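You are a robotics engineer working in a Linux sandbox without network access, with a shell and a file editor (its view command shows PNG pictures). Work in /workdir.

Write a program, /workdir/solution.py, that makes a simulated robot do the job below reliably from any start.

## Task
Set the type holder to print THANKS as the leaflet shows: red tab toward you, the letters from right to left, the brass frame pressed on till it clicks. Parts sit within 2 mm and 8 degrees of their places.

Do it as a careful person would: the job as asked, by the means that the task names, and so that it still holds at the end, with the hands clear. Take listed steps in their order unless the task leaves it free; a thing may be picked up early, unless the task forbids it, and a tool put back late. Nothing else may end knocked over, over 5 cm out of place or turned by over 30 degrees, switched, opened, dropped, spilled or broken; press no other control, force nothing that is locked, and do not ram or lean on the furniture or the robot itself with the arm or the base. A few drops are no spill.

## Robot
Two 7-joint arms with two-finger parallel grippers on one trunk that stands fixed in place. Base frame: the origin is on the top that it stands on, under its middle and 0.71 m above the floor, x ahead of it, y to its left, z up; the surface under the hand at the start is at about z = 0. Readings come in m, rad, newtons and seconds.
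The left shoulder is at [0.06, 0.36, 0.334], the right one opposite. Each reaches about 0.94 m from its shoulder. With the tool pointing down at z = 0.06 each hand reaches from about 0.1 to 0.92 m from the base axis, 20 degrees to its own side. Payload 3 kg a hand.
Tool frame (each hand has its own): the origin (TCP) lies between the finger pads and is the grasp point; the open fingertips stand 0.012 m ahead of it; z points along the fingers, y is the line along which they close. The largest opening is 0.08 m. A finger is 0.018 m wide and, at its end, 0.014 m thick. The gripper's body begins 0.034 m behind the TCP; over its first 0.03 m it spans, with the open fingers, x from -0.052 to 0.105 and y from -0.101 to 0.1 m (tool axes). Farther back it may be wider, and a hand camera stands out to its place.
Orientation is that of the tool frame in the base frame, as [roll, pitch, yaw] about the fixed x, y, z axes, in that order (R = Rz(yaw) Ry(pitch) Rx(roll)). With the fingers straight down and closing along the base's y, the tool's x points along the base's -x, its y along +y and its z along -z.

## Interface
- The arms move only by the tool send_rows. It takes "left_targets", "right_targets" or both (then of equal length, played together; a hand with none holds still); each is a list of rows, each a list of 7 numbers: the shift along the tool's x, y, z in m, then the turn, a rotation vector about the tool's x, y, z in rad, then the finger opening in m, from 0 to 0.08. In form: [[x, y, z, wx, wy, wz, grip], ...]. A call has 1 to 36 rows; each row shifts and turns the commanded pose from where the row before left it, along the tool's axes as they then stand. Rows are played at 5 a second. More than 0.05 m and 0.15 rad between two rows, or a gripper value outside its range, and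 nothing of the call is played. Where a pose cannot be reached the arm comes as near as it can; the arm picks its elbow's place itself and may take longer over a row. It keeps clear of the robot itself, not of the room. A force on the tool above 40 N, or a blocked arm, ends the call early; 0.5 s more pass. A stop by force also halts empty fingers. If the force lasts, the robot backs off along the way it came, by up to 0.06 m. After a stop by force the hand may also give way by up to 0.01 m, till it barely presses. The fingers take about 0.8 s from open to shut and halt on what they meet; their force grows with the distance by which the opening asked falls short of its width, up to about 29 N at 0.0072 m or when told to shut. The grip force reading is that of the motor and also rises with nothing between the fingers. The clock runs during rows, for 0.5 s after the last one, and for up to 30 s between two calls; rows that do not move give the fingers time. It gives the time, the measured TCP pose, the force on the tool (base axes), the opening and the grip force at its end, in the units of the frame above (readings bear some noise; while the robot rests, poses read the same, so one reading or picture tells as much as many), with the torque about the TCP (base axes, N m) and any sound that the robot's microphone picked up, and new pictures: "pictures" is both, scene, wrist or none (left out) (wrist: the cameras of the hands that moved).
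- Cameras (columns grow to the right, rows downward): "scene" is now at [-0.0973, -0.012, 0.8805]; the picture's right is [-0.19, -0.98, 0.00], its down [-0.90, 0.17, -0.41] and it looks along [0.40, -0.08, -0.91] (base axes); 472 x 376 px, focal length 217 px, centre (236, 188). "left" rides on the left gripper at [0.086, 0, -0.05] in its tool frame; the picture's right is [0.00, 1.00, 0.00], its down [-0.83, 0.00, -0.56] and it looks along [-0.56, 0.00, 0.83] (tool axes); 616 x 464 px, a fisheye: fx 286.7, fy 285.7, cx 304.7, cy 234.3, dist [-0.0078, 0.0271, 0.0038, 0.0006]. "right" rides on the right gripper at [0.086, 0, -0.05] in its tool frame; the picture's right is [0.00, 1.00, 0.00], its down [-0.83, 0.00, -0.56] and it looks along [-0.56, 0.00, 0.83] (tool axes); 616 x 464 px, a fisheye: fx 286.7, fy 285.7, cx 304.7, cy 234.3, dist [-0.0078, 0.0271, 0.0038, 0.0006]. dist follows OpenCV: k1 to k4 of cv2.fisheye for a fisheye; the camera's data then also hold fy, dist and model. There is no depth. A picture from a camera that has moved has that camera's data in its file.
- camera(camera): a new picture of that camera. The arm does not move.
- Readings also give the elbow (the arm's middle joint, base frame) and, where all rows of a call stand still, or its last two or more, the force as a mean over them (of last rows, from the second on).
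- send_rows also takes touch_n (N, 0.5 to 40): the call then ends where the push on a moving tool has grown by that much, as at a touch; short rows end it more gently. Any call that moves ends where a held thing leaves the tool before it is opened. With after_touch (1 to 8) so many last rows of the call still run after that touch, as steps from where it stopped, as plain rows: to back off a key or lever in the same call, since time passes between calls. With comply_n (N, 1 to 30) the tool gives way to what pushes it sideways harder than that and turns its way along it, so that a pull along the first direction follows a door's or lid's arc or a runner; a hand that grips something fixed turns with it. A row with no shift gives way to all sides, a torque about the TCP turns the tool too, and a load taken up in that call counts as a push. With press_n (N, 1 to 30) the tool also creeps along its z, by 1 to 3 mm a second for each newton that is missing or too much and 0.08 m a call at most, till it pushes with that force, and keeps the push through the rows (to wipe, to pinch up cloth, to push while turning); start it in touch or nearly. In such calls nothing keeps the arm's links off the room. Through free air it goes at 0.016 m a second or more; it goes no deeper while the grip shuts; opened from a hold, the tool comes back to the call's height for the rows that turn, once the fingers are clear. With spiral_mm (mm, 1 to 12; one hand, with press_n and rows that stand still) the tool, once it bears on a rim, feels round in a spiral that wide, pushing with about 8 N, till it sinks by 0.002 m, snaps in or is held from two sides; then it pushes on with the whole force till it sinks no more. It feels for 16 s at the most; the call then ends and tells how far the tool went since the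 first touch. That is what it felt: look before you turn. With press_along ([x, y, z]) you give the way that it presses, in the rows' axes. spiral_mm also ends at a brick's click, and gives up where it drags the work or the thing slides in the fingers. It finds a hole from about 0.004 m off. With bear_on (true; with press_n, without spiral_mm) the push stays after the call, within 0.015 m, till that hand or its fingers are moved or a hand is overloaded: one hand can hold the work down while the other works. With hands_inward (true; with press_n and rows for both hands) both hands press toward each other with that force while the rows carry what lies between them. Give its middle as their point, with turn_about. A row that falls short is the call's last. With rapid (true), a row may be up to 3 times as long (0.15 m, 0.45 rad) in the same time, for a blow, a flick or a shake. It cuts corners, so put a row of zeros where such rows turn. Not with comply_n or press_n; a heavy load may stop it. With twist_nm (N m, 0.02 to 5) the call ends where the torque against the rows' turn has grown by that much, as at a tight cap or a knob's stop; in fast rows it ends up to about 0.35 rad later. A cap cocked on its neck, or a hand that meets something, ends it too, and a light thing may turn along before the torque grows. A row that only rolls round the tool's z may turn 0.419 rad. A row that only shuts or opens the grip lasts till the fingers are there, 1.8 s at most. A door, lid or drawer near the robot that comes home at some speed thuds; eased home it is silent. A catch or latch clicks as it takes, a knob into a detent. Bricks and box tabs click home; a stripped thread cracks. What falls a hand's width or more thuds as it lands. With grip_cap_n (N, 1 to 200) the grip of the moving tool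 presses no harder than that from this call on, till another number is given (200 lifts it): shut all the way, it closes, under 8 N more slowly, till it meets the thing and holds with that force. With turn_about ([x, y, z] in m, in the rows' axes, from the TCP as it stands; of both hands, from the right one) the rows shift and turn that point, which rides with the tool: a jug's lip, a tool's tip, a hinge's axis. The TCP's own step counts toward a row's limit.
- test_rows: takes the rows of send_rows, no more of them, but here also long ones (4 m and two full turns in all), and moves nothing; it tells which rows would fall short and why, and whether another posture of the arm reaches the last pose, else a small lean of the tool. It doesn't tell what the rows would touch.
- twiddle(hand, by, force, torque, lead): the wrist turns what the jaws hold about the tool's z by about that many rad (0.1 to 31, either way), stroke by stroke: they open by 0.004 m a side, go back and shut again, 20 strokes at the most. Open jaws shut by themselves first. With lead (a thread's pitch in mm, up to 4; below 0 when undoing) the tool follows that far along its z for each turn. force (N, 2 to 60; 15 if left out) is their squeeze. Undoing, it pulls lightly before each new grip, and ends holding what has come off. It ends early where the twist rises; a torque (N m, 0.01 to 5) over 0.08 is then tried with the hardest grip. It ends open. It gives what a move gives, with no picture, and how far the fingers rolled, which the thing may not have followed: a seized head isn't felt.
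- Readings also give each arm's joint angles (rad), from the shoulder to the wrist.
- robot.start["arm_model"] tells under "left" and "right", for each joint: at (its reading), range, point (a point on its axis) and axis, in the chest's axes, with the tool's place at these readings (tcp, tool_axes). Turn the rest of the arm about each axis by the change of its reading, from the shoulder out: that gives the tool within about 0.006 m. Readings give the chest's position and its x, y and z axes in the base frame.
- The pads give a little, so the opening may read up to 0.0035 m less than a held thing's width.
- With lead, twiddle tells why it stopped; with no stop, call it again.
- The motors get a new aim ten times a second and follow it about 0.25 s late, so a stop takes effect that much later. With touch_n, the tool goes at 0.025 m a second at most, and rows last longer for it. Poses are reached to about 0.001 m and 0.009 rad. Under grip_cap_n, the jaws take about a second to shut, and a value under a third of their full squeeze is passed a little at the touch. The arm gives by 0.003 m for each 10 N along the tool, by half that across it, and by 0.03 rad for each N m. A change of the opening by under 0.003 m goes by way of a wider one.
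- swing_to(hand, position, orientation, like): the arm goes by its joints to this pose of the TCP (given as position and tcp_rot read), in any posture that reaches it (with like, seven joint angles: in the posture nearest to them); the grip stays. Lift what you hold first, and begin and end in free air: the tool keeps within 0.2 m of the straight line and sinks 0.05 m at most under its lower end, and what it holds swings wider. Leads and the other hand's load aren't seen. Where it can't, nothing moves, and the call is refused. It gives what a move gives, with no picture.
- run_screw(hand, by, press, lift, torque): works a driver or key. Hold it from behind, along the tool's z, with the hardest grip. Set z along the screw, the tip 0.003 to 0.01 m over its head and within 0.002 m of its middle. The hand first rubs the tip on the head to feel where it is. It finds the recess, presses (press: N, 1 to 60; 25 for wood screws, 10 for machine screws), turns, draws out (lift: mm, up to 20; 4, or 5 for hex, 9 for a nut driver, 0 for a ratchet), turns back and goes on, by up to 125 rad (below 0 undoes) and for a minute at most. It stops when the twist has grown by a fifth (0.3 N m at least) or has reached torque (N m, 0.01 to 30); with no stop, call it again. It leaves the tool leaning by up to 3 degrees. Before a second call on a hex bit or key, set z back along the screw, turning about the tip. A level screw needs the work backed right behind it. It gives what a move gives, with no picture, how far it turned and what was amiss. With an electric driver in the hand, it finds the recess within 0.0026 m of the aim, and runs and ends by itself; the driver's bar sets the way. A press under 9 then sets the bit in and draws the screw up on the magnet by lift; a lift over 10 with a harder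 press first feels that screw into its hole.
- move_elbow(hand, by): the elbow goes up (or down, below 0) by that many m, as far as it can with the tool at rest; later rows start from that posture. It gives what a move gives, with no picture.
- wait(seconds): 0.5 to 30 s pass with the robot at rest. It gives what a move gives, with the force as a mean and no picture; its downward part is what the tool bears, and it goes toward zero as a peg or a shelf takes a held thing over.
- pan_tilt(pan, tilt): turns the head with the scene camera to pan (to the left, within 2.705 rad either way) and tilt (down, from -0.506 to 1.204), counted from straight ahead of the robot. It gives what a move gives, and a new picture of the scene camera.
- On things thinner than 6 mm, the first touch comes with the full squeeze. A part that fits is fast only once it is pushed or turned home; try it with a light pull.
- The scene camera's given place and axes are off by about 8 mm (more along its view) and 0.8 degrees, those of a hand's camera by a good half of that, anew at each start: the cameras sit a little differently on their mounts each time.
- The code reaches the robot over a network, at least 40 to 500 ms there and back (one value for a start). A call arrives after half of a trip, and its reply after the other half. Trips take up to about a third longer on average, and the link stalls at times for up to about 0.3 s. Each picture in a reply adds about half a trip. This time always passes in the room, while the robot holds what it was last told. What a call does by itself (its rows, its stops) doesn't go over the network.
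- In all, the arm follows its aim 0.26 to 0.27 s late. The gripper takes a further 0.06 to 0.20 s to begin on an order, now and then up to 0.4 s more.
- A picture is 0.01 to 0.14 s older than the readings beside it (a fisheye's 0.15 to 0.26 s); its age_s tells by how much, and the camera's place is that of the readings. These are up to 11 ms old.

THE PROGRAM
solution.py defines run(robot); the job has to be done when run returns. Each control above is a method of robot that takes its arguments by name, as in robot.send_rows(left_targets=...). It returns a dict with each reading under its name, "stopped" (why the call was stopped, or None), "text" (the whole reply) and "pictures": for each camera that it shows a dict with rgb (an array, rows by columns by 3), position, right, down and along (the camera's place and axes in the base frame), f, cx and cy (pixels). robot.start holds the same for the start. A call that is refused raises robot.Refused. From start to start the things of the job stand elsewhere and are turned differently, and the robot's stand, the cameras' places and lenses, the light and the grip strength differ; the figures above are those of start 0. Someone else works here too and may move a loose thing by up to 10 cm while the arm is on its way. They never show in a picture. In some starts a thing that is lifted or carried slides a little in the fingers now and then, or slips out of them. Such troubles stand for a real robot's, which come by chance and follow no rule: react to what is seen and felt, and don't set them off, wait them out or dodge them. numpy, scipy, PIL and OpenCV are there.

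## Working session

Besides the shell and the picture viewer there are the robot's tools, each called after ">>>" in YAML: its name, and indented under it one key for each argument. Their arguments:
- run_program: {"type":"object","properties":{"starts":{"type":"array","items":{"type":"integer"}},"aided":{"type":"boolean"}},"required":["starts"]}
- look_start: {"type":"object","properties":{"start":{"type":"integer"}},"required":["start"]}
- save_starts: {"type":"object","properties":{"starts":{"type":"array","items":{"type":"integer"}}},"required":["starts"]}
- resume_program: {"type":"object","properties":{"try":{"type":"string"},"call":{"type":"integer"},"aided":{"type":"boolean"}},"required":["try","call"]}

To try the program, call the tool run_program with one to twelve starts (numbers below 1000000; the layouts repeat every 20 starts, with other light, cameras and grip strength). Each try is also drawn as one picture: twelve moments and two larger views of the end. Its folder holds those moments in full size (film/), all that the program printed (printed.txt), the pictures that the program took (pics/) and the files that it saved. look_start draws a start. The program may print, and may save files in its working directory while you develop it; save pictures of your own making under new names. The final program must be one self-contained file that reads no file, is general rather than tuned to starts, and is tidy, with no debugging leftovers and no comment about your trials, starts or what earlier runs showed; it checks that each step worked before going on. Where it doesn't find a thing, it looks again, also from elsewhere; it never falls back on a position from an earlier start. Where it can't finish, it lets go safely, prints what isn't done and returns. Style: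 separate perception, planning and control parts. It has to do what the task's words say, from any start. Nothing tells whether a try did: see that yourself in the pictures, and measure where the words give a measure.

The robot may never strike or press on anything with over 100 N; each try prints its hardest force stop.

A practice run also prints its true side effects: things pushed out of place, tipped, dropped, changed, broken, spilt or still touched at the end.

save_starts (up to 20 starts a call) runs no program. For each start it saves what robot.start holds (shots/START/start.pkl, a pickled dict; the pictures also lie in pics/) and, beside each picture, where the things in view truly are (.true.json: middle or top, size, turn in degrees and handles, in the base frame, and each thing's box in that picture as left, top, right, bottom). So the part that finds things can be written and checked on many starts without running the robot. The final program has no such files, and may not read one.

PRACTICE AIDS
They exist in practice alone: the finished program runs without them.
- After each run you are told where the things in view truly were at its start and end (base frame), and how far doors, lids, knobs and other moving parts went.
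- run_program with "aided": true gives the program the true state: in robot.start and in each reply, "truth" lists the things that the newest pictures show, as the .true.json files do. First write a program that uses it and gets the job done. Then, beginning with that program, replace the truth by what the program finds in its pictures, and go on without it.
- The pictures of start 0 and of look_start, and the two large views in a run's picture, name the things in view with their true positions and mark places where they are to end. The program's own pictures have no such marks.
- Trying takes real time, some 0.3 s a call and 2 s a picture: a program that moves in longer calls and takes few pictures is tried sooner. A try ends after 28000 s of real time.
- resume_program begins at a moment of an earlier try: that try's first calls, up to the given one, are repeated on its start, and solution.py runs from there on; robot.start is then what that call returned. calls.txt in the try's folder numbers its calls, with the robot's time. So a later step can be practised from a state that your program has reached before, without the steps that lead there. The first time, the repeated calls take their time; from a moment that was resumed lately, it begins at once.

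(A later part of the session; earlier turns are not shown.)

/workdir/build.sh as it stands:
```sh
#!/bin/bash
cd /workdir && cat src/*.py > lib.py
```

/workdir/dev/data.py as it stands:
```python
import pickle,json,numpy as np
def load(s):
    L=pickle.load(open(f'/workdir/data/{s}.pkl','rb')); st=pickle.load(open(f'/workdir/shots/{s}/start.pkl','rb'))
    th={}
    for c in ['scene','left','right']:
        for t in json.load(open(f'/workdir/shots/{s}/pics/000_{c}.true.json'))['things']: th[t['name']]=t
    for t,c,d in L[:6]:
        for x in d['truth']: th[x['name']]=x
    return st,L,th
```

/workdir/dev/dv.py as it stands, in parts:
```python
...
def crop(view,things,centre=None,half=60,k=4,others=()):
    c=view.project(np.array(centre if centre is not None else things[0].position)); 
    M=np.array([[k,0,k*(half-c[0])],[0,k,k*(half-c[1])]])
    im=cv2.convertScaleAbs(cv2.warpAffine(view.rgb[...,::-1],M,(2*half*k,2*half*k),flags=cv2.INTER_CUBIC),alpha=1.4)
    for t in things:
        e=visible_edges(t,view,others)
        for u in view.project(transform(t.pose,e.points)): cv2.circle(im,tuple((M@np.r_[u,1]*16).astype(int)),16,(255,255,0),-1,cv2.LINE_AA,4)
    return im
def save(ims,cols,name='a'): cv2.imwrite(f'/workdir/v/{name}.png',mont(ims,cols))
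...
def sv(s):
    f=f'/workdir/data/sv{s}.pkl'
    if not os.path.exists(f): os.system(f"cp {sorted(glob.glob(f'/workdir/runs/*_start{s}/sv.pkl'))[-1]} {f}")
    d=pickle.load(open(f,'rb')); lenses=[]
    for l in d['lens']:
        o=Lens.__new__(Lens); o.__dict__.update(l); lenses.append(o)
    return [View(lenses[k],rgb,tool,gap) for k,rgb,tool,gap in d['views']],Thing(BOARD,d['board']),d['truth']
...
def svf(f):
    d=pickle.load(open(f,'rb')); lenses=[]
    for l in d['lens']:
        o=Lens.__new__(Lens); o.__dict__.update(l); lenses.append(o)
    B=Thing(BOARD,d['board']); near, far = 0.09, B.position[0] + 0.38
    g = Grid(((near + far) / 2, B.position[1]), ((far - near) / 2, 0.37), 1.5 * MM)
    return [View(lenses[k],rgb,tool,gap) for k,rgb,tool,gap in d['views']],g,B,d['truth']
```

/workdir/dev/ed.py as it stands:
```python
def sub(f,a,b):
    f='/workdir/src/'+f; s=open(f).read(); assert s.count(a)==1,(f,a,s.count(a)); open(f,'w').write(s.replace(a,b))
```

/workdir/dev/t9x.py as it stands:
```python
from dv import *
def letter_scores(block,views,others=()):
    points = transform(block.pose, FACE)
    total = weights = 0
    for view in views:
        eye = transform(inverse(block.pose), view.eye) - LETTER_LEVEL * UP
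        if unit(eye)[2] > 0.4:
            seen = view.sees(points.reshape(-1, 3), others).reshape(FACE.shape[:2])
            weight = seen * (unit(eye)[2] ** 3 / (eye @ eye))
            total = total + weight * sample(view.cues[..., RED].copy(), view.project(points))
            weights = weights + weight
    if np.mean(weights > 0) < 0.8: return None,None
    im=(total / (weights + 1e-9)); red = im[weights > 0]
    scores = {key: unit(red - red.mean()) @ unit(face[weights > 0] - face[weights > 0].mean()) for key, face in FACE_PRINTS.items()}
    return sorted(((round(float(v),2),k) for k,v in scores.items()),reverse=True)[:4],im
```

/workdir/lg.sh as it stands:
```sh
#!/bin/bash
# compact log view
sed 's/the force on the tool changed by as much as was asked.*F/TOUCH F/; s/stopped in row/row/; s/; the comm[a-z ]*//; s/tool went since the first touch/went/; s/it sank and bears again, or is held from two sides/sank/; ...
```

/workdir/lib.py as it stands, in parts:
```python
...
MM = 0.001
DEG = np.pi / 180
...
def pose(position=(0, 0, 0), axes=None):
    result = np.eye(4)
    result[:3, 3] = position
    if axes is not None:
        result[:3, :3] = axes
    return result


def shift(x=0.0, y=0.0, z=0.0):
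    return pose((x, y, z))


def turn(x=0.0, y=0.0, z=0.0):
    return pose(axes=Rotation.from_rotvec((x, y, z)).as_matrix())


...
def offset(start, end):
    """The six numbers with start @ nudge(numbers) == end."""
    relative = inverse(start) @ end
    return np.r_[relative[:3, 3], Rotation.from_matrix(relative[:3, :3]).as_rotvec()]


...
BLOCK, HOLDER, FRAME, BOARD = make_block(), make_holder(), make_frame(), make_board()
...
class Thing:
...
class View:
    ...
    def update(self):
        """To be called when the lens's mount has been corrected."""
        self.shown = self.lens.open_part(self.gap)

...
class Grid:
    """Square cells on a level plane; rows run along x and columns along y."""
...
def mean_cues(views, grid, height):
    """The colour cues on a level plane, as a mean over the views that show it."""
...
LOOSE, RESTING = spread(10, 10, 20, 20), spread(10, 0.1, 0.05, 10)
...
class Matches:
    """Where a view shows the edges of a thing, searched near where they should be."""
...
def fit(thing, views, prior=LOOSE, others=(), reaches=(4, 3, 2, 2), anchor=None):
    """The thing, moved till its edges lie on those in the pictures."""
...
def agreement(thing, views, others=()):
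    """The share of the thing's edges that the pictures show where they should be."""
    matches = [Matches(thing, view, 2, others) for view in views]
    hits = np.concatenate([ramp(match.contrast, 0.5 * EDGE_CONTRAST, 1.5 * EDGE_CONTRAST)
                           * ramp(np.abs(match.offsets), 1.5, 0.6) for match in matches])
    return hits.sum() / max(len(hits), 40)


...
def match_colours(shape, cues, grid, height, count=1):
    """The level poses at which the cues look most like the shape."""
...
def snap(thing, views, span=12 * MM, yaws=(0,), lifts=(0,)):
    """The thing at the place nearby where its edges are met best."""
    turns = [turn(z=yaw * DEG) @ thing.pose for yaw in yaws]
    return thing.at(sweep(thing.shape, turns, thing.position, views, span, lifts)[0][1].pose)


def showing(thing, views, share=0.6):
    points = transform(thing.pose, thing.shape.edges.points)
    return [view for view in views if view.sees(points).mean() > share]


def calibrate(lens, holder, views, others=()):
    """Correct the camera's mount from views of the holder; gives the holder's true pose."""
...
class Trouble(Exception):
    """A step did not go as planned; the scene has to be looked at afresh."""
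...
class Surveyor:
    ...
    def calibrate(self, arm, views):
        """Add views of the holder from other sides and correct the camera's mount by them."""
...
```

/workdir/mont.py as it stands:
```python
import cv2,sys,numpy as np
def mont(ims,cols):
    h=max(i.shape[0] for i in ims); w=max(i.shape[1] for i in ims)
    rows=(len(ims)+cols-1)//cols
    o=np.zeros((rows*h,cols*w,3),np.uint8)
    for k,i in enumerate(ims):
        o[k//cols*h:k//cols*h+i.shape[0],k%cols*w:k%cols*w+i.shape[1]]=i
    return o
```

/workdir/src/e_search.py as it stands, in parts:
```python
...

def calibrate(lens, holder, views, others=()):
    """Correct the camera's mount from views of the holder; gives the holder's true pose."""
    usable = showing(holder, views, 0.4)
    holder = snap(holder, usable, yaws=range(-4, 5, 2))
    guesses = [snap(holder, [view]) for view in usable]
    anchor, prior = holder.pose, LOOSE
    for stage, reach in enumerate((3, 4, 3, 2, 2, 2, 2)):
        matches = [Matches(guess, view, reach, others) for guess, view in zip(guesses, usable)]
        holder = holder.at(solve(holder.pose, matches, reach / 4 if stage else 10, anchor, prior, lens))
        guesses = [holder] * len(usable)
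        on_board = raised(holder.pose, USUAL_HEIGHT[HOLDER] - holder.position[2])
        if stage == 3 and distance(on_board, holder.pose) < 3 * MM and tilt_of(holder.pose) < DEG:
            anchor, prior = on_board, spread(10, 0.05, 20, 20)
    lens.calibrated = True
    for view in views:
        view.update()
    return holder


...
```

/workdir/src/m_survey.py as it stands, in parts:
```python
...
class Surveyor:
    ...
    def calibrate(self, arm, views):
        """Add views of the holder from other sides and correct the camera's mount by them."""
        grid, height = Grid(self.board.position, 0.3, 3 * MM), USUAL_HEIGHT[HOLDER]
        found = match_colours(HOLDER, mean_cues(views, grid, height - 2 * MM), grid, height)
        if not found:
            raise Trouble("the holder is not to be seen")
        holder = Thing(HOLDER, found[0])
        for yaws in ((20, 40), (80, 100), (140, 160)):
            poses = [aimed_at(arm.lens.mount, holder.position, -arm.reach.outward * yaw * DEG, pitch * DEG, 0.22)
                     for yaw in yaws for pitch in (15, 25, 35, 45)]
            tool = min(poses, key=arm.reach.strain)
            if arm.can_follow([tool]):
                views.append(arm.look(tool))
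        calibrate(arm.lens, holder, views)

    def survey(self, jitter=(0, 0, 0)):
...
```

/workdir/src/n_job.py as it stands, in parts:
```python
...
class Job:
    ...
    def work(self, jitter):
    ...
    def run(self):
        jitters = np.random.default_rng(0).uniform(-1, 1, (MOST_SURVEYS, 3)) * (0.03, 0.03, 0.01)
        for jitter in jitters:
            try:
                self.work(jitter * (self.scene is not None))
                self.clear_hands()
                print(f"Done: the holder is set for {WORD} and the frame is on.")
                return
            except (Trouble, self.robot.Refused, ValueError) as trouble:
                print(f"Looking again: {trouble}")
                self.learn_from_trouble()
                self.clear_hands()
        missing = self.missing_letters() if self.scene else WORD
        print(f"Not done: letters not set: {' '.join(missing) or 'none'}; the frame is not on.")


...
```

View /workdir/v/a.png

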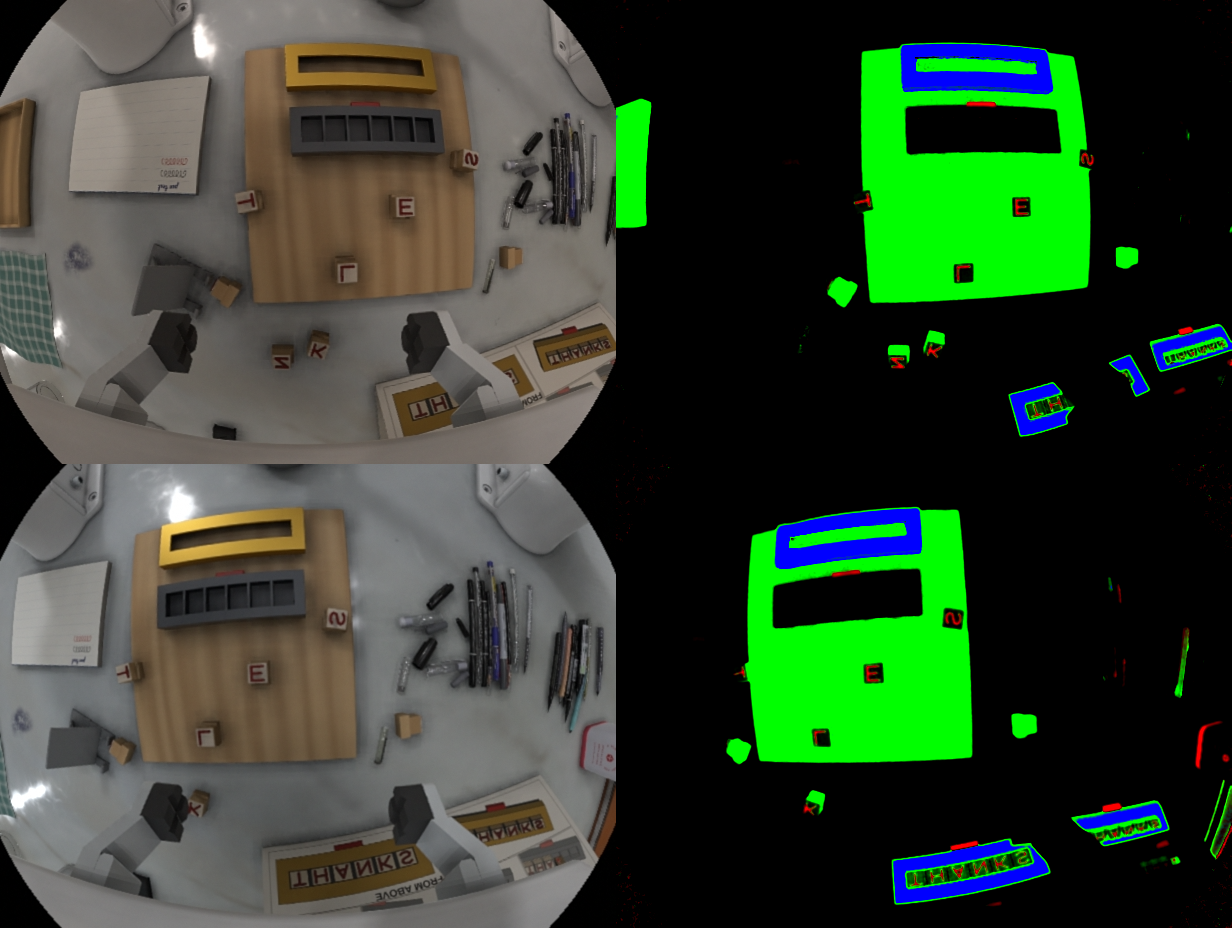

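```bash
cd /workdir/dev && export OMP_NUM_THREADS=1 && cat > t16.py <<'E'
from dv import *
for f in sorted(glob.glob('/workdir/runs/01[678]_*/sv.pkl')+glob.glob('/workdir/runs/02[16]_*/sv.pkl')):
    V,g,B,tr=svf(f); t=tr['type holder']
    Ht=Thing(HOLDER,pose(t['centre'])@turn(z=t['turn']*DEG if 'turn' in t else 0)@shift(0,.005,.011)) 
    line=f[14:-7].ljust(12)
    for lens in dict.fromkeys(v.lens for v in V):
        own=[v for v in V if v.lens is lens]; o=offset(lens.given_mount,lens.mount)
        H=fit(Ht,showing(Ht,own,.4),LOOSE); 
        Bf=fit(B,own,LOOSE,reaches=(5,4,3,2))
        line+=' | n%d %s %s H%.2f B%.2f'%(len(own),(o[:3]*1e3).round(1),(o[3:]/DEG).round(1),agreement(H,showing(Ht,own,.4)),agreement(B,own))
    print(line,flush=True)
E
python - <<'E'
from dv import *
V,g,B,tr=svf('/workdir/runs/026_start56/sv.pkl'); print(tr['type holder'])
E
python t16.py
```

```text
{'name': 'type holder', 'centre': [0.232, -0.055, 0.023], 'size': [0.16, 0.058, 0.022], 'yaw': -87.0, 'tilt': 0, 'foot_top_z': [0.012, 0.034]}
016_start0   | n8 [-4.4  1.1  1.4] [-0.2 -0.3  0.1] H0.12 B0.86 | n8 [  1.7   1.1 -10.6] [-0.4  0.  -0.1] H0.16 B0.81
017_start11  | n8 [-3.1  1.7  0.5] [-0.2 -0.2 -0.1] H0.14 B0.89 | n8 [ 0.4  4.2 -2.5] [ 0.1  0.4 -0.3] H0.17 B0.76
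017_start12  | n8 [-0.7 -0.8 -0.3] [0.  0.7 0.1] H0.12 B0.79 | n8 [-5.3  2.2  4.9] [ 0.3  0.1 -0.1] H0.12 B0.71
017_start16  | n8 [-0.9 -0.3 -9.7] [ 0.2  0.3 -0.3] H0.15 B0.87 | n8 [ 2.4 -0.8  5.3] [ 0.4  0.1 -0.1] H0.15 B0.79
017_start3   | n8 [ 2.4  5.5 -3.6] [-0.5  0.1 -0.1] H0.12 B0.84 | n8 [ 0.1  3.9 -0.6] [-0.2  0.4  0.1] H0.14 B0.78
018_start1   | n8 [3.3 1.4 2.6] [0.4 0.1 0.2] H0.15 B0.88 | n8 [-0.6 -0.1  5.7] [-0.4  0.2 -0.2] H0.15 B0.79
018_start13  | n8 [-2.6  5.3  5.2] [ 0.2 -0.5 -0.2] H0.13 B0.88 | n8 [3.6 2.1 8.8] [-0.1 -0.1 -0.2] H0.15 B0.81
018_start17  | n8 [2.6 1.3 6.4] [ 0.3 -0.2 -0.1] H0.16 B0.78 | n8 [ 2.7 -1.5 -4.3] [-0.4 -0.2  0. ] H0.14 B0.76
018_start2   | n8 [-1.   5.2 -7.1] [ 0.5 -0.2  0.1] H0.16 B0.87 | n8 [4.8 1.4 3.9] [ 0.1  0.  -0.2] H0.14 B0.74
018_start5   | n8 [-3.6 -1.8  4.9] [0.4 0.1 0.3] H0.16 B0.81 | n8 [-1.2  2.2 -3.7] [-0.1  0.1  0.3] H0.17 B0.76
018_start9   | n8 [ 2.9 -3.3  0.3] [ 0.1 -0.1 -0.4] H0.12 B0.81 | n8 [  0.9   2.1 -10.3] [ 0.2  0.  -0.2] H0.15 B0.74
021_start24  | n8 [-1.9  1.1 -0.4] [-0.3 -0.5  0. ] H0.18 B0.82 | n8 [-0.8  4.  -2.6] [0.  0.1 0. ] H0.16 B0.78
021_start26  | n8 [ 3.3  0.7 -5.4] [-0.1  0.1  0.5] H0.17 B0.90 | n8 [  1.    7.6 -12.2] [ 0.1  0.5 -0.3] H0.17 B0.76
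021_start27  | n8 [ 5.9  0.3 10.1] [0.3 0.1 0.4] H0.17 B0.85 | n8 [ 4.3  9.  -6.8] [-0.5  0.2 -0.2] H0.15 B0.79
021_start28  | n8 [ 0.7 -0.8  7.1] [-0.2 -0.1  0.2] H0.14 B0.84 | n8 [ 6.3 -2.7  4.5] [-0.7 -0.5  0.3] H0.14 B0.80
021_start30  | n8 [ 0.5 -1.  -1.9] [-0.1  0.1 -0.2] H0.16 B0.85 | n8 [ 0.9 -2.9 -4.2] [-0.2  0.3  0. ] H0.12 B0.74
021_start34  | n8 [3.5 0.7 4.6] [ 0.1  0.8 -0.1] H0.18 B0.84 | n8 [0.9 2.1 6.1] [-0.1  0.1  0. ] H0.17 B0.75
021_start35  | n8 [ 0.3 -3.3  2.4] [-0.3  0.3  0.2] H0.16 B0.86 | n8 [ 2.  -1.2  4.2] [ 0.1  0.3 -0.1] H0.18 B0.81
021_start38  | n8 [-4.   5.3  7.3] [ 0.2 -0.   0.4] H0.12 B0.85 | n8 [ 1.1  3.4 13.7] [-0.4  0.1  0.4] H0.15 B0.84
021_start39  | n8 [ 4.8  4.9 -3.9] [ 0.4 -0.4  0.2] H0.16 B0.84 | n8 [ 3.3 -2.8 -7.9] [ 0.4  0.6 -0.2] H0.11 B0.75
026_start40  | n8 [-2.9  0.5  0.1] [-0.1 -0.2  0.3] H0.14 B0.85 | n8 [ 3.6  0.9 -0.7] [-0.   0.1 -0.3] H0.14 B0.76
026_start41  | n8 [ 0.2  3.6 -1.3] [ 0.5 -0.2 -0.2] H0.14 B0.90 | n8 [ 2.8 11.4 -5.5] [-0.2 -0.2 -0.5] H0.17 B0.75
026_start42  | n8 [-4.5 -3.3  2.7] [ 0.  -0.2 -0. ] H0.14 B0.88 | n8 [ 3.9  3.5 -6.9] [-0.1  0.1  0.1] H0.16 B0.82
026_start43  | n8 [ 0.4  6.  -2.1] [-0.  -0.1  0.4] H0.10 B0.83 | n8 [ 0.4 -0.3 -9.7] [0.1 0.1 0.1] H0.13 B0.81
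026_start44  | n8 [1.7 2.7 3.3] [-0.1  0.2 -0.4] H0.19 B0.87 | n8 [ 1.4  0.9 -6.6] [ 0.3 -0.  -0.4] H0.14 B0.75
026_start45  | n8 [ 0.5 -5.1 -1.7] [-0.1  0.  -0.1] H0.17 B0.80 | n8 [-1.6  3.6 -3.8] [-0.2  0.2 -0.4] H0.17 B0.69
026_start49  | n8 [ 2.1 -0.  -3. ] [ 0.1 -0.3  0.1] H0.14 B0.79 | n8 [ -2.   -0.8 -13.4] [ 0.2 -0.1  0. ] H0.13 B0.74
026_start51  | n8 [-3.7 -1.2 -1. ] [ 0.   0.4 -0.5] H0.17 B0.86 | n8 [-0.9  2.1 -0.7] [-0.4  0.1  0.2] H0.15 B0.81
026_start52  | n8 [0.6 1.  2.7] [-0.  -0.4  0.3] H0.11 B0.80 | n8 [5.3 5.7 0.1] [ 0.  -0.1 -0.1] H0.15 B0.75
026_start53  | n8 [ 1.6  1.3 -3.8] [ 0. -0.  0.] H0.15 B0.88 | n8 [ 2.6  2.3 10.6] [-0.   0.5 -0.1] H0.15 B0.78
026_start56  | n8 [ 2.5  2.  -0.2] [ 0.1 -0.1  0.1] H0.14 B0.77 | n8 [-0.7 -1.1  5.3] [0.2 0.5 0.5] H0.14 B0.36
026_start59  | n8 [-0.1 -0.4  5.6] [-0.2 -0.1 -0.3] H0.19 B0.83 | n8 [-0.4  2.4 -4.7] [0.  0.3 0.2] H0.14 B0.79
```

```bash
cd /workdir/dev && export OMP_NUM_THREADS=1 && cat > t17.py <<'E'
from dv import *
V,g,B,tr=svf('/workdir/runs/026_start56/sv.pkl'); t=tr['type holder']
Ht=Thing(HOLDER,pose(t['centre'])@turn(z=t['yaw']*DEG)@shift(0,.005,.011))
lens=V[-1].lens; own=[v for v in V if v.lens is lens]
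print('stored',[round(agreement(Ht,[v]),2) for v in own])
lens.mount=lens.given_mount; lens.calibrated=False; [v.update() for v in own]
grid=Grid(B.position,0.3,3*MM)
H=Thing(HOLDER,match_colours(HOLDER,mean_cues(own[:5],grid,32*MM),grid,34*MM)[0]); print('colour',offset(Ht.pose,H.pose)*1e3)
usable=showing(H,own,.4); H1=snap(H,usable,yaws=range(-4,5,2)); print('snap',offset(Ht.pose,H1.pose)*1e3,len(usable))
ims=[]
for v in usable:
    G=snap(H1,[v]); print((G.position-H1.position)*1e3, round(agreement(fit(G,[v]),[v]),2)); ims.append(crop(v,[G],half=110,k=1.5) if 0 else crop(v,[G],half=100,k=2))
save(ims,4)
H2=calibrate(lens,H,own); print('cal',offset(Ht.pose,H2.pose)*1e3,offset(lens.given_mount,lens.mount)*1e3,[round(agreement(H2,[v]),2) for v in own])
E
python t17.py
```

```text
stored [np.float64(0.27), np.float64(0.47), np.float64(0.06), np.float64(0.44), np.float64(0.16), np.float64(0.14), np.float64(0.14), np.float64(0.37)]
colour [  7.52    0.979   0.      0.      0.    -17.453]
snap [  9.951  -0.4     0.      0.      0.    -17.453] 7
[0. 0. 0.] 1.0
[0. 0. 0.] 0.99
[0. 0. 0.] 0.99
[0.   1.25 0.  ] 0.98
[-3.75  1.25  0.  ] 0.99
[-8.75  8.75  0.  ] 0.97
[-2.5 -5.   0. ] 0.77
cal [  7.358  -2.748  -7.944   3.076   1.269 -15.008] [-0.743 -1.083  5.458  4.432  8.539  8.463] [np.float64(1.0), np.float64(0.99), np.float64(0.99), np.float64(0.99), np.float64(0.49), np.float64(0.98), np.float64(0.07), np.float64(0.61)]
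```

View /workdir/v/a.png

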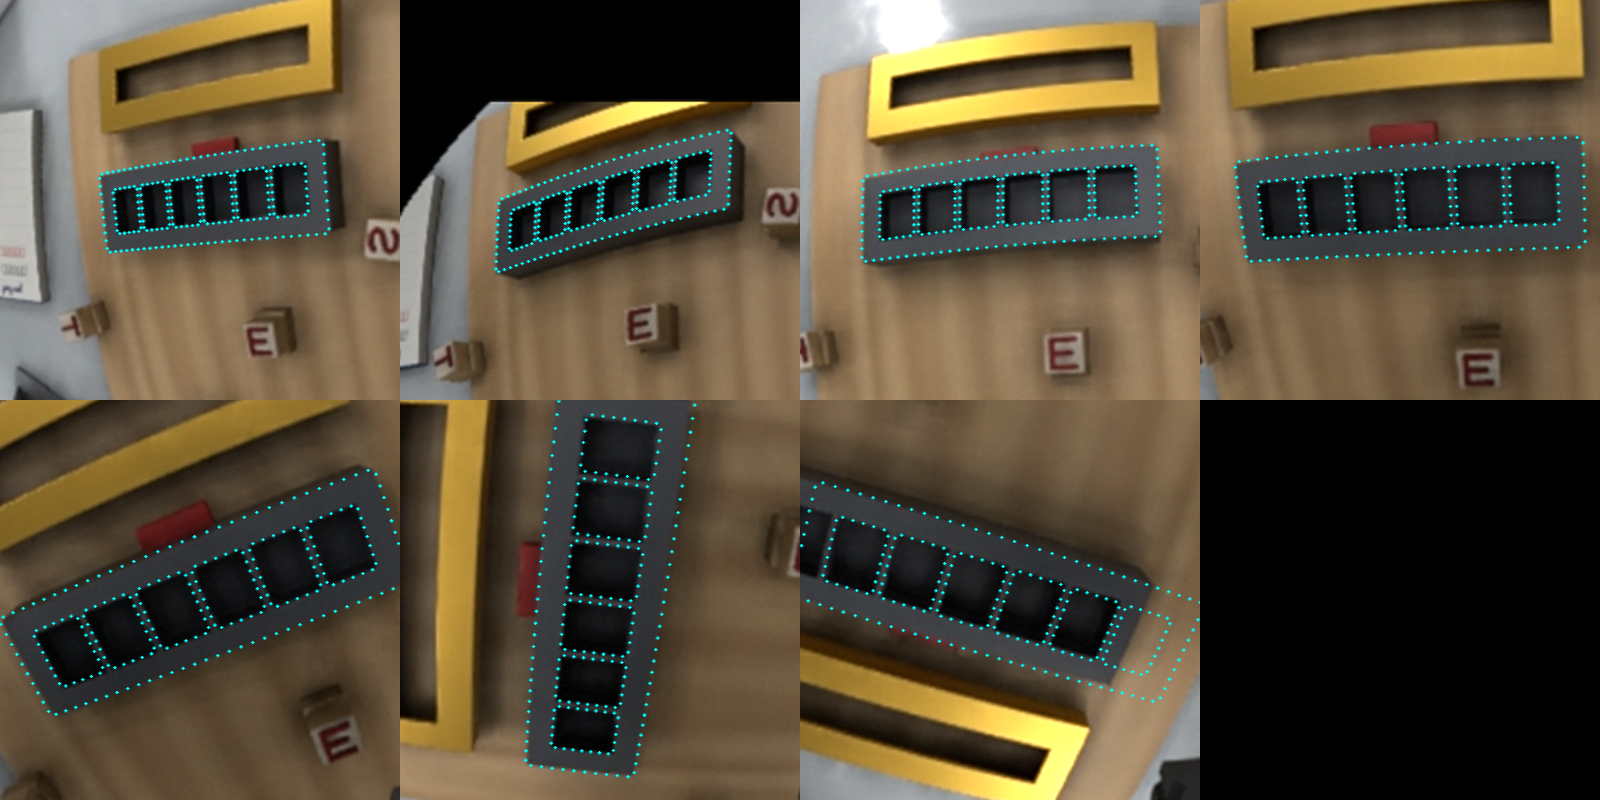

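```bash
cd /workdir && export OMP_NUM_THREADS=1 && python - <<'E'
import sys; sys.path.insert(0,'dev')
from ed import sub
sub('e_search.py','''    """Correct the camera's mount from views of the holder; gives the holder's true pose."""
    usable = showing(holder, views, 0.4)
    holder = snap(holder, usable, yaws=range(-4, 5, 2))
    guesses = [snap(holder, [view]) for view in usable]
''','''    """Correct the camera's mount from views of the holder; whether they all agree afterwards."""
    usable = showing(holder, views, 0.4)
    holder = snap(holder, usable, yaws=range(-4, 5, 2))
    guesses = [snap(holder, [view], 36 * MM, (-1.5, 0, 1.5)) for view in usable]
''')
sub('e_search.py','def calibrate(lens, holder, views, others=()):','def calibrate(lens, holder, views):')
sub('e_search.py','Matches(guess, view, reach, others) for guess','Matches(guess, view, reach) for guess')
sub('e_search.py','''    lens.calibrated = True
    for view in views:
        view.update()
    return holder
''','''    scores = [agreement(holder, [view]) for view in usable]
    lens.calibrated = len(usable) >= 5 and min(scores) > 0.6 * max(scores) and max(scores) > 0.5
    if not lens.calibrated:
        lens.mount = lens.given_mount
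    for view in views:
        view.update()
    return lens.calibrated
''')
sub('m_survey.py','''        calibrate(arm.lens, holder, views)
''','''        if not calibrate(arm.lens, holder, views):
            raise Trouble(f"the {arm.side} camera's views of the holder do not agree")
''')
sub('n_job.py','''        for jitter in jitters:
            try:
                self.work(jitter * (self.scene is not None))
''','''        jitters[0] = 0
        for jitter in jitters:
            try:
                self.work(jitter)
''')
E
./build.sh; cd dev; cat > t17.py <<'E'
from dv import *
fs=sorted(glob.glob('/workdir/runs/01[678]_*/sv.pkl')+glob.glob('/workdir/runs/02[16]_*/sv.pkl'))
for f in fs[int(sys.argv[1])::2]:
    V,g,B,tr=svf(f); line=f[14:-7].ljust(12); t=tr['type holder']
    Ht=Thing(HOLDER,pose(t['centre'])@turn(z=t['yaw']*DEG)@shift(0,.005,.011))
    for lens in dict.fromkeys(v.lens for v in V):
        own=[v for v in V if v.lens is lens]; old=lens.mount
        lens.mount=lens.given_mount; lens.calibrated=False; [v.update() for v in own]
        grid=Grid(B.position,0.3,3*MM); t0=time.time()
        H=Thing(HOLDER,match_colours(HOLDER,mean_cues(own[:5],grid,32*MM),grid,34*MM)[0])
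        ok=calibrate(lens,H,own); dt=time.time()-t0; u=showing(Ht,own,.4); Hf=fit(Ht,u); sc=[agreement(Hf,[v]) for v in u]
        line+=' | %s n%d d%.1fmm %.2f-%.2f B%.2f t%.1f'%(ok,len(u),np.linalg.norm(offset(old,lens.mount)[:3])*1e3,min(sc),max(sc),agreement(B,own),dt)
    print(line,flush=True)
E
(python t17.py 0 > /tmp/h0.txt &  python t17.py 1 > /tmp/h1.txt; wait); cat /tmp/h0.txt /tmp/h1.txt | sort
```

```text
016_start0   | True n7 d0.0mm 0.95-1.00 B0.86 t0.8 | True n8 d0.0mm 0.95-1.00 B0.81 t0.8
017_start11  | True n7 d0.0mm 0.96-1.00 B0.89 t0.8 | True n7 d0.0mm 0.96-1.00 B0.75 t0.8
017_start12  | True n8 d0.0mm 0.93-0.99 B0.79 t0.8 | True n8 d0.0mm 0.95-1.00 B0.71 t0.8
017_start16  | True n7 d0.0mm 0.92-1.00 B0.87 t0.8 | True n7 d0.0mm 0.96-1.00 B0.79 t0.8
017_start3   | True n8 d0.0mm 0.97-1.00 B0.84 t0.8 | True n8 d0.0mm 0.92-0.99 B0.78 t0.8
018_start1   | True n7 d0.0mm 0.96-1.00 B0.88 t0.8 | True n7 d0.0mm 0.98-1.00 B0.79 t0.8
018_start13  | True n7 d0.0mm 0.96-1.00 B0.87 t0.8 | True n7 d0.0mm 0.96-1.00 B0.81 t0.8
018_start17  | True n7 d0.0mm 0.93-1.00 B0.78 t0.8 | True n7 d0.0mm 0.91-1.00 B0.76 t0.9
018_start2   | True n7 d0.0mm 0.97-1.00 B0.87 t0.8 | True n7 d0.0mm 0.94-0.98 B0.74 t0.8
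018_start5   | True n8 d0.0mm 0.97-1.00 B0.81 t0.9 | True n7 d0.0mm 0.95-0.99 B0.76 t0.8
018_start9   | True n7 d0.0mm 0.97-1.00 B0.81 t0.8 | True n7 d0.0mm 0.95-1.00 B0.74 t0.8
021_start24  | True n7 d0.0mm 0.92-1.00 B0.82 t0.8 | True n7 d0.0mm 0.94-1.00 B0.78 t0.8
021_start26  | True n7 d0.0mm 0.96-1.00 B0.89 t0.8 | True n7 d0.0mm 0.97-0.99 B0.76 t0.8
021_start27  | True n7 d0.0mm 0.97-1.00 B0.84 t0.8 | True n7 d0.0mm 0.96-0.99 B0.79 t0.8
021_start28  | True n7 d0.0mm 0.95-1.00 B0.84 t0.8 | True n7 d0.0mm 0.97-0.99 B0.80 t0.8
021_start30  | True n7 d0.0mm 0.97-0.99 B0.85 t0.8 | True n8 d0.0mm 0.92-0.98 B0.74 t0.8
021_start34  | True n7 d0.0mm 0.94-1.00 B0.84 t1.0 | True n7 d0.0mm 0.97-1.00 B0.75 t0.8
021_start35  | True n7 d0.0mm 0.97-1.00 B0.86 t0.8 | True n7 d0.0mm 0.98-1.00 B0.81 t0.9
021_start38  | True n7 d0.0mm 0.95-1.00 B0.85 t0.8 | True n7 d0.0mm 0.96-1.00 B0.84 t0.8
021_start39  | True n7 d0.0mm 0.95-1.00 B0.84 t0.8 | True n7 d0.0mm 0.91-0.99 B0.75 t0.8
026_start40  | True n7 d0.0mm 0.97-1.00 B0.85 t0.8 | True n7 d0.0mm 0.96-1.00 B0.76 t0.8
026_start41  | True n7 d0.0mm 0.94-1.00 B0.90 t0.8 | True n7 d0.0mm 0.94-1.00 B0.75 t0.8
026_start42  | True n7 d0.0mm 0.94-1.00 B0.88 t0.8 | True n7 d0.0mm 0.98-1.00 B0.83 t0.8
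026_start43  | True n8 d0.0mm 0.96-1.00 B0.83 t0.8 | True n8 d0.0mm 0.93-0.99 B0.81 t0.9
026_start44  | True n7 d0.0mm 0.96-1.00 B0.87 t0.8 | True n8 d0.0mm 0.94-1.00 B0.75 t0.8
026_start45  | True n8 d0.0mm 0.98-1.00 B0.80 t0.9 | True n7 d0.0mm 0.96-0.99 B0.69 t1.0
026_start49  | True n7 d0.0mm 0.92-1.00 B0.79 t0.8 | True n8 d0.0mm 0.95-1.00 B0.74 t0.8
026_start51  | True n7 d0.0mm 0.97-1.00 B0.86 t0.8 | True n7 d0.0mm 0.98-1.00 B0.82 t0.8
026_start52  | True n8 d0.0mm 0.94-0.98 B0.80 t0.8 | True n8 d0.0mm 0.94-1.00 B0.75 t0.9
026_start53  | True n7 d0.0mm 0.94-1.00 B0.88 t0.8 | True n7 d0.0mm 0.97-1.00 B0.78 t0.9
026_start56  | True n7 d0.0mm 0.91-1.00 B0.77 t0.8 | True n7 d10.8mm 0.94-0.99 B0.79 t0.8
026_start59  | True n7 d0.0mm 0.96-1.00 B0.83 t0.8 | True n7 d0.0mm 0.97-1.00 B0.79 t0.8
```

```bash
cd /workdir && ./lg.sh 026_start44 170 | grep -E "SCENE|PLAN|TROUBLE|READ|out of reach" | head -48; echo; ./lg.sh 026_start41 200 | grep -E "SCENE|PLAN|TROUBLE|READ|out of reach" | head -40
```

```text
[55 97s] SCENE filled set() holder [253.4,-45.6,34.0] -90.5 frame [157.3,-41.7,26.6] None@458,2,10t89 S@346,144,17t30 H@476,39,12t0 T@471,-96,12t0 E@334,-16,24t0 L@396,-7
[56 97s] PLAN block T tilt0 left c0.8 w20/32 y20p-5>y-181p-5 SEAT
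[78 177s] PLAN block H tilt0 left c1.6 w20/32 y12p-15>y-90p-15 SEAT
[97 224s] PLAN frame None tilt0 left c3.3 w54/66 y-105p-5>y-90p-5 lean0 rest0 at [167.5,-92.7]
[111 247s] PLAN frame None tilt0 left c3.7 w54/66 y-90p-0>y-90p0 lean0 rest0 at [174.0,-38.8]
[124 268s] PLAN frame None tilt0 left c3.7 w54/66 y-90p-0>y-90p0 lean0 rest0 at [167.5,-92.7]
[138 289s] PLAN frame None tilt0 left c3.7 w54/66 y-90p-0>y-90p0 lean0 rest0 at [174.0,-38.8]
[153 311s] PLAN frame None tilt0 left c3.7 w54/66 y-90p-0>y-90p0 lean0 rest0 at [167.5,-92.7]
[168 334s] PLAN frame None tilt0 left c3.8 w54/66 y-90p-0>y-90p0 lean0 rest0 at [174.0,-38.8]
[181 355s] PLAN frame None tilt0 left c3.7 w54/66 y-90p-0>y-90p0 lean0 rest0 at [167.5,-92.7]
[197 380s] PLAN frame None tilt0 left c3.5 w54/59 y-90p-5>y-90p-5 lean0 rest0 at [168.0,-38.7]
[213 403s] PLAN frame None tilt0 left c3.6 w54/59 y-90p-0>y-90p0 lean0 rest0 at [167.5,-92.7]
[227 425s] PLAN frame None tilt0 left c3.7 w54/66 y-90p-0>y-90p0 lean0 rest0 at [174.0,-38.8]
[241 449s] TROUBLE the job is making no headway
[270 506s] SCENE filled {0,1} holder [250.3,-44.5,34.0] -92.1 frame [173.5,-38.2,26.5] None@457,2,10t88 None@236,151,13t102 S@346,144,17t30 E@333,-16,24t0 L@396,-77,24t0 
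[273 532s]   READ None -> K
[276 543s] PLAN block None tilt88 left c0.8 w20/32 y9p-7>y-90p-5 lean0 rest90 at [316.6,-106.1]
[299 599s] PLAN block None tilt91 right c5.0 w28/40 y180p-15>y68p53 lean20 rest103 at [333.1,28.7]
[306 616s]   >> right hand out of reach,approached as far as the arm can: row 15 (row 15: joint 1 at its end (1 is at the shoulder); short b F [[-0.5,0.3,0]]
[307 617s]   >> move_elbow right hand out of reach,approached as far as the arm can: row 1 F []
[308 618s]   >> right hand out of reach,approached as far as the arm can: row 1 (row 1: joint 1 at its end (1 is at the shoulder); short by  F [[0.4,-0.1,-0.1]]
[308 618s] TROUBLE the right hand did not get there (out of reach)
[343 686s] SCENE filled {0,1} holder [250.4,-44.6,34.1] -91.9 frame [173.4,-38.3,26.5] S@346,144,17t29 None@236,150,14t103 None@318,-107,22t90 E@333,-16,24t0 L@396,-77,24
[346 716s]   READ None -> K
[350 720s] PLAN block None tilt90 right c4.9 w28/40 y0p-15>y97p53 lean20 rest103 at [362.8,28.4]
[360 742s]   >> right hand out of reach,approached as far as the arm can: row 7 (row 7: joint 5,6 at its end (1 is at the shoulder); short  F [[0.2,-0.4,-0.8]]
[361 743s]   >> move_elbow right hand out of reach,approached as far as the arm can: row 1 F []
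[362 744s]   >> right hand out of reach,approached as far as the arm can: row 1 (row 1: joint 5,6 at its end (1 is at the shoulder); short  F [[-0.6,-0.8,-0.5]]
[362 744s] TROUBLE the right hand did not get there (out of reach)
[363 745s]   >> right hand out of reach,approached as far as the arm can: row 1 (row 1: joint 5,6 at its end (1 is at the shoulder); short  F [[0.5,0.3,-0.6]]
[364 746s]   >> move_elbow right hand out of reach,approached as far as the arm can: row 1 F []
[365 747s]   >> right hand out of reach,approached as far as the arm can: row 1 (row 1: joint 5,6 at its end (1 is at the shoulder); short  F [[0,0.6,0.4]]
[365 747s] TROUBLE the right hand did not get there (out of reach)
[369 758s]   >> right hand out of reach,approached as far as the arm can: row 1 (row 1: joint 5,6 at its end (1 is at the shoulder); short  F [[-1.0,-0.2,0.6]]
[370 758s]   >> right hand out of reach,approached as far as the arm can: row 1 (row 1: joint 5,6 at its end (1 is at the shoulder); short  F [[-0.8,0.1,-0.5]]
[371 760s]   >> right hand out of reach,approached as far as the arm can: row 1 (row 1: joint 5,6 at its end (1 is at the shoulder); short  F [[-0.6,0.3,-0.4]]
[398 814s] SCENE filled {0,1} holder [250.3,-44.6,34.0] -91.9 frame [173.3,-38.1,26.5] S@346,144,17t30 None@236,150,14t103 None@321,-74,22t91 E@333,-16,24t0 L@395,-77,24t
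[401 837s]   READ None -> K
[404 841s]   READ None -> A
[405 841s] PLAN block A tilt91 right c2.2 w20/32 y116p-16>y165p55 lean20 rest0 at [362.9,58.4]
[422 875s] PLAN block A tilt0 left c0.6 w20/32 y-193p-0>y-92p0 SEAT
[441 910s] PLAN block N tilt0 left c0.6 w20/32 y-41p0>y-92p0 SEAT
[464 954s] PLAN block K tilt103 right c1.0 w20/32 y96p-3>y-0p-3 lean0 rest103 at [405.6,-152.1]
[478 981s] PLAN block K tilt103 right c1.9 w20/32 y1p-28>y90p51 lean24 rest0 at [407.8,42.9]
[492 1006s] PLAN block K tilt0 right c0.6 w20/32 y180p0>y89p-0 SEAT
[509 1038s] PLAN block S tilt30 right c0.7 w20/32 y128p0>y88p-0 SEAT
[529 1082s] PLAN frame None tilt0 left c1.6 w54/66 y-90p0>y-91p0 SEAT

[56 92s] SCENE filled set() holder [238.6,-63.1,34.0] -92.7 frame [161.6,-59.5,26.5] None@459,97,11t90 None@186,96,12t103 None@299,110,13t102 H@457,58,12t0 E@320,-37,24t0 S@319,-4,24t0 L@380,-100,24t0
[59 131s]   READ None -> K
[62 138s]   READ None -> T
[66 149s] PLAN block T tilt103 left c1.6 w20/32 y-86p38>y-90p-37 lean28 rest0 at [397.0,19.7]
[83 185s] PLAN block T tilt0 left c0.7 w20/32 y-180p-0>y-93p0 SEAT
[103 219s] PLAN block H tilt0 left c2.7 w20/35 y-96p5>y-166p5 lean0 rest0 at [358.1,-173.7]
[116 240s] PLAN block H tilt0 left c0.6 w20/32 y-76p-0>y-93p0 SEAT
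[136 271s] PLAN block A tilt0 left c1.3 w20/32 y29p-0>y-94p0 SEAT
[154 304s] PLAN block S tilt0 left c0.5 w20/32 y-90p-10>y-105p-10 lean0 rest0 at [388.0,-175.1]
[169 330s] TROUBLE there is no way to take the block
[197 388s] SCENE filled {0,1,2} holder [236.6,-62.7,33.9] -93.9 frame [161.0,-59.6,26.5] None@459,97,10t90 None@186,96,12t102 E@320,-37,24t0 L@380,-100,24t0 S@388,-175,24t0
[200 416s]   READ None -> K
[204 430s] PLAN block None tilt90 left c0.7 w26/38 y-9p0>y-30p-0 lean0 rest90 at [327.6,-172.7]
[221 466s]   READ None -> N
[224 473s] PLAN block N tilt91 left c2.4 w20/32 y-30p31>y-105p-40 lean20 rest0 at [396.7,19.3]
[241 512s] PLAN block N tilt0 left c0.6 w20/32 y-105p0>y-94p0 SEAT
[257 541s] TROUBLE there is no way to take the block
[285 604s] SCENE filled {0,1,2,3} holder [237.7,-62.2,34.0] -93.9 frame [161.6,-59.3,26.5] None@186,96,12t103 E@320,-37,24t0 L@380,-100,24t0 S@389,-175,24t0
[288 634s]   READ None -> K
[293 653s] TROUBLE there is no way to take the block
[319 701s] SCENE filled {0,1,2,3} holder [237.9,-62.5,34.0] -93.8 frame [161.8,-59.6,26.5] None@186,95,12t103 E@320,-37,24t0 L@380,-100,24t0 S@389,-175,24t0
[322 727s]   READ None -> K
[327 746s] TROUBLE there is no way to take the block
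[353 794s] SCENE filled {0,1,2,3} holder [237.9,-62.4,34.0] -93.8 frame [161.7,-59.3,26.5] None@186,96,12t103 E@320,-37,24t0 L@380,-100,24t0 S@389,-175,24t0
[356 828s]   READ None -> K
[357 828s] PLAN block K tilt103 right c0.1 w20/32 y110p-2>y-0p-2 lean0 rest103 at [307.9,38.9]
[374 869s] PLAN block K tilt102 right c0.8 w20/32 y179p-27>y90p55 lean20 rest0 at [337.1,22.5]
[393 907s] PLAN block K tilt0 right c0.6 w20/32 y180p0>y86p0 SEAT
[414 956s] PLAN block S tilt0 left c0.6 w20/32 y-104p-0>y-94p0 SEAT
[432 989s] PLAN frame None tilt0 left c1.9 w54/66 y-93p-0>y-93p0 SEAT
```

```bash
cd /workdir && export OMP_NUM_THREADS=1 && cat dev/t10.py; ./lg.sh 026_start44 200 | sed -n '/PLAN block H/,/PLAN frame/p' | tail -8; ./lg.sh 026_start41 200 | sed -n '/\[154 304s/,/\[197 388s/p' | tail;  ./lg.sh 026_start41 200 | sed -n '/\[257 541s/,/\[319 701s/p' | tail; cd dev; (python t10.py ../runs/026_start44/sv.pkl ../runs/026_start44/sv2.pkl ../runs/026_start44/sv3.pkl ../runs/026_start59/sv2.pkl & python t10.py ../runs/026_start41/sv.pkl ../runs/026_start41/sv3.pkl ../runs/026_start41/sv4.pkl ../runs/026_start41/sv5.pkl; wait) | cut -c1-200
```

```text
from dv import *
from t9x import letter_scores
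import sys
from multiprocessing import Pool
def one(f):
    V,g,B,T=svf(f)
    try: sc=read_scene(V,g,B)
    except Trouble as e: return f+' '+str(e)
    pickle.dump(pack(sc),open('/workdir/data/sc_'+f.split('/')[-2]+'_'+f.split('/')[-1],'wb'))
    out=[f]
    for b in sc.blocks:
        c=transform(b.pose,[0,0,.002]); x=min((x for x in T.values() if 'block' in x['name']),key=lambda x:np.linalg.norm(c-x['centre']),default=dict(name='????????',centre=c))
        s,_=letter_scores(b,nearest_views(b.position,V,6),sc.things(b,sc.board))
        out.append(f"  {x['name'][7]} d{np.linalg.norm(c-x['centre'])*1e3:.1f} tilt{tilt_of(b.pose)/DEG:.0f} read {b.letter} {s and [(a,k[0]) for a,k in s]}")
    return '\n'.join(out)
if __name__=='__main__':
    with Pool(2) as p:
        for r in p.imap(one,sys.argv[1:]): print(r,flush=True)
[80 184s]   v5 again block 0.88 [0.9,-0.4,0] [0,0,-0.2] truth letter h [1.0,0,0] tilt 0
[87 196s]   v6 held 0.55 [-0.6,-0.2,-1.0] [0,1.0,0] gap 19.0 truth letter h [0.3,-1.7,0.6] tilt 1
[87 196s]   v7 again holder 0.89 [1.0,0.6,0] [0,0,0] truth type hol [5.4,-0.2,0] tilt 0
[93 220s]   >> the left went: [-0.004,0.0002,-0.0002] F [[7.0,2.7,7.1]]
[93 220s]   pressed [-4.6,0.1,0] False
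[96 224s]   v8 again holder 0.84 [-1.2,-3.2,0] [0,0,-1.5] truth type hol [5.1,-1.0,0] tilt 0
[96 224s]   pocket 1 ('H',(0.8))
[97 224s] PLAN frame None tilt0 left c3.3 w54/66 y-105p-5>y-90p-5 lean0 rest0 at [167.5,-92.7]
[154 304s] PLAN block S tilt0 left c0.5 w20/32 y-90p-10>y-105p-10 lean0 rest0 at [388.0,-175.1]
[156 313s]   v19 again block 0.85 [0.9,0.1,0] [0,0,0.1] truth letter s [0.5,-0.6,0] tilt 0
[166 326s]   >> row 10 (left hand): TOUCH F [[-0.1,-0.3,-0.1]]
[169 330s]   v20 again block 0.85 [0.3,0.2,0] [0,0,0.7] truth letter s [0.2,-0.4,-0.2] tilt 0
[169 330s] TROUBLE there is no way to take the block
[197 388s] SCENE filled {0,1,2} holder [236.6,-62.7,33.9] -93.9 frame [161.0,-59.6,26.5] None@459,97,10t90 None@186,96,12t102 E@320,-37,24t0 L@380,-100,24t0 S@388,-175,24t0
[257 541s]   test: left hand would fall short: row 4,5,6 (row 4: joint 5 at its end (1 is at the shoulder); short by 0.019 m and 0.314 rad; no clear posture reaches the last pose from her
[257 541s] TROUBLE there is no way to take the block
[285 604s] SCENE filled {0,1,2,3} holder [237.7,-62.2,34.0] -93.9 frame [161.6,-59.3,26.5] None@186,96,12t103 E@320,-37,24t0 L@380,-100,24t0 S@389,-175,24t0
[288 634s]   v31 again block 0.89 [0.7,-0.5,-2.2] [0.2,0.9,0.1] truth letter k [-0.6,-2.8,-0.4] tilt 103
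[288 634s]   READ None -> K
[292 653s]   test: left hand would fall short: row 4,5,6,7,8,9,10 (row 4: the arm would meet the robot's body; short by 0.038 m and 0.244 rad; another posture of the arm reaches the l
[293 653s]   test: left hand would fall short: row 4,5,6,7,8 (row 4: the arm would meet the robot's body; short by 0.038 m and 0.244 rad; no clear posture reaches the last pose from her
[293 653s] TROUBLE there is no way to take the block
[319 701s] SCENE filled {0,1,2,3} holder [237.9,-62.5,34.0] -93.8 frame [161.8,-59.6,26.5] None@186,95,12t103 E@320,-37,24t0 L@380,-100,24t0 S@389,-175,24t0
../runs/026_start44/sv.pkl
  a d0.8 tilt89 read None None
  s d1.1 tilt30 read S [(0.85, 'S'), (0.85, 'S'), (0.46, 'E'), (0.46, 'A')]
  h d0.2 tilt0 read H [(0.87, 'H'), (0.87, 'H'), (0.7, 'T'), (0.7, 'T')]
  t d0.2 tilt0 read T [(0.91, 'T'), (0.57, 'H'), (0.57, 'H'), (0.47, 'T')]
  e d0.4 tilt0 read E [(0.95, 'E'), (0.65, 'S'), (0.65, 'S'), (0.63, 'L')]
  l d0.3 tilt0 read L [(0.95, 'L'), (0.61, 'E'), (0.35, 'K'), (0.35, 'E')]
  n d0.4 tilt0 read N [(0.94, 'N'), (0.94, 'N'), (0.75, 'H'), (0.75, 'H')]
  k d0.4 tilt0 read K [(0.92, 'K'), (0.57, 'N'), (0.57, 'N'), (0.51, 'A')]
../runs/026_start44/sv2.pkl
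  a d0.4 tilt88 read None None
  k d1.4 tilt102 read None [(0.71, 'K'), (0.57, 'A'), (0.51, 'A'), (0.48, 'A')]
  s d0.7 tilt30 read S [(0.86, 'S'), (0.86, 'S'), (0.45, 'A'), (0.44, 'T')]
  e d0.2 tilt0 read E [(0.89, 'E'), (0.64, 'S'), (0.64, 'S'), (0.63, 'L')]
  l d0.4 tilt0 read L [(0.93, 'L'), (0.59, 'E'), (0.38, 'E'), (0.35, 'K')]
  n d0.5 tilt0 read N [(0.88, 'N'), (0.88, 'N'), (0.69, 'H'), (0.69, 'H')]
../runs/026_start41/sv.pkl
  n d0.9 tilt90 read None None
  k d0.7 tilt103 read None None
  t d1.0 tilt102 read None [(0.73, 'T'), (0.55, 'T'), (0.53, 'H'), (0.53, 'H')]
  h d0.2 tilt0 read H [(0.89, 'H'), (0.89, 'H'), (0.68, 'T'), (0.68, 'T')]
  e d0.2 tilt0 read E [(0.95, 'E'), (0.66, 'S'), (0.66, 'S'), (0.62, 'L')]
  s d0.5 tilt0 read S [(0.95, 'S'), (0.95, 'S'), (0.53, 'E'), (0.52, 'E')]
  l d0.3 tilt0 read L [(0.95, 'L'), (0.6, 'E'), (0.38, 'E'), (0.35, 'T')]
  a d0.1 tilt0 read A [(0.89, 'A'), (0.6, 'A'), (0.58, 'A'), (0.5, 'K')]
../runs/026_start41/sv3.pkl
  k d1.0 tilt103 read None None
  e d0.2 tilt0 read E [(0.92, 'E'), (0.64, 'L'), (0.63, 'S'), (0.63, 'S')]
  l d0.3 tilt0 read L [(0.94, 'L'), (0.6, 'E'), (0.38, 'E'), (0.35, 'K')]
  s d0.7 tilt0 read S [(0.92, 'S'), (0.92, 'S'), (0.47, 'E'), (0.47, 'E')]
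../runs/026_start41/sv4.pkl
  k d1.2 tilt103 read None None
  e d0.2 tilt0 read E [(0.93, 'E'), (0.65, 'L'), (0.62, 'S'), (0.62, 'S')]
  l d0.3 tilt0 read L [(0.94, 'L'), (0.6, 'E'), (0.37, 'E'), (0.34, 'T')]
  s d0.7 tilt0 read S [(0.92, 'S'), (0.92, 'S'), (0.47, 'E'), (0.47, 'E')]
../runs/026_start44/sv3.pkl
  s d0.9 tilt29 read S [(0.86, 'S'), (0.86, 'S'), (0.44, 'H'), (0.44, 'H')]
  k d1.5 tilt103 read None [(0.75, 'K'), (0.54, 'A'), (0.51, 'A'), (0.47, 'A')]
  a d0.3 tilt90 read None None
  e d0.5 tilt0 read E [(0.9, 'E'), (0.63, 'L'), (0.62, 'S'), (0.62, 'S')]
  l d0.4 tilt0 read L [(0.94, 'L'), (0.6, 'E'), (0.38, 'E'), (0.34, 'K')]
  n d0.4 tilt0 read N [(0.9, 'N'), (0.9, 'N'), (0.69, 'H'), (0.69, 'H')]
../runs/026_start59/sv2.pkl
  e d0.1 tilt0 read E [(0.91, 'E'), (0.64, 'L'), (0.62, 'S'), (0.62, 'S')]
  l d0.5 tilt0 read L [(0.94, 'L'), (0.59, 'E'), (0.4, 'E'), (0.36, 'K')]
../runs/026_start41/sv5.pkl
  k d0.9 tilt103 read None None
  e d0.1 tilt0 read E [(0.92, 'E'), (0.65, 'S'), (0.65, 'S'), (0.63, 'L')]
  l d0.2 tilt0 read L [(0.94, 'L'), (0.6, 'E'), (0.37, 'E'), (0.36, 'K')]
  s d0.7 tilt0 read S [(0.92, 'S'), (0.92, 'S'), (0.47, 'E'), (0.47, 'E')]
```

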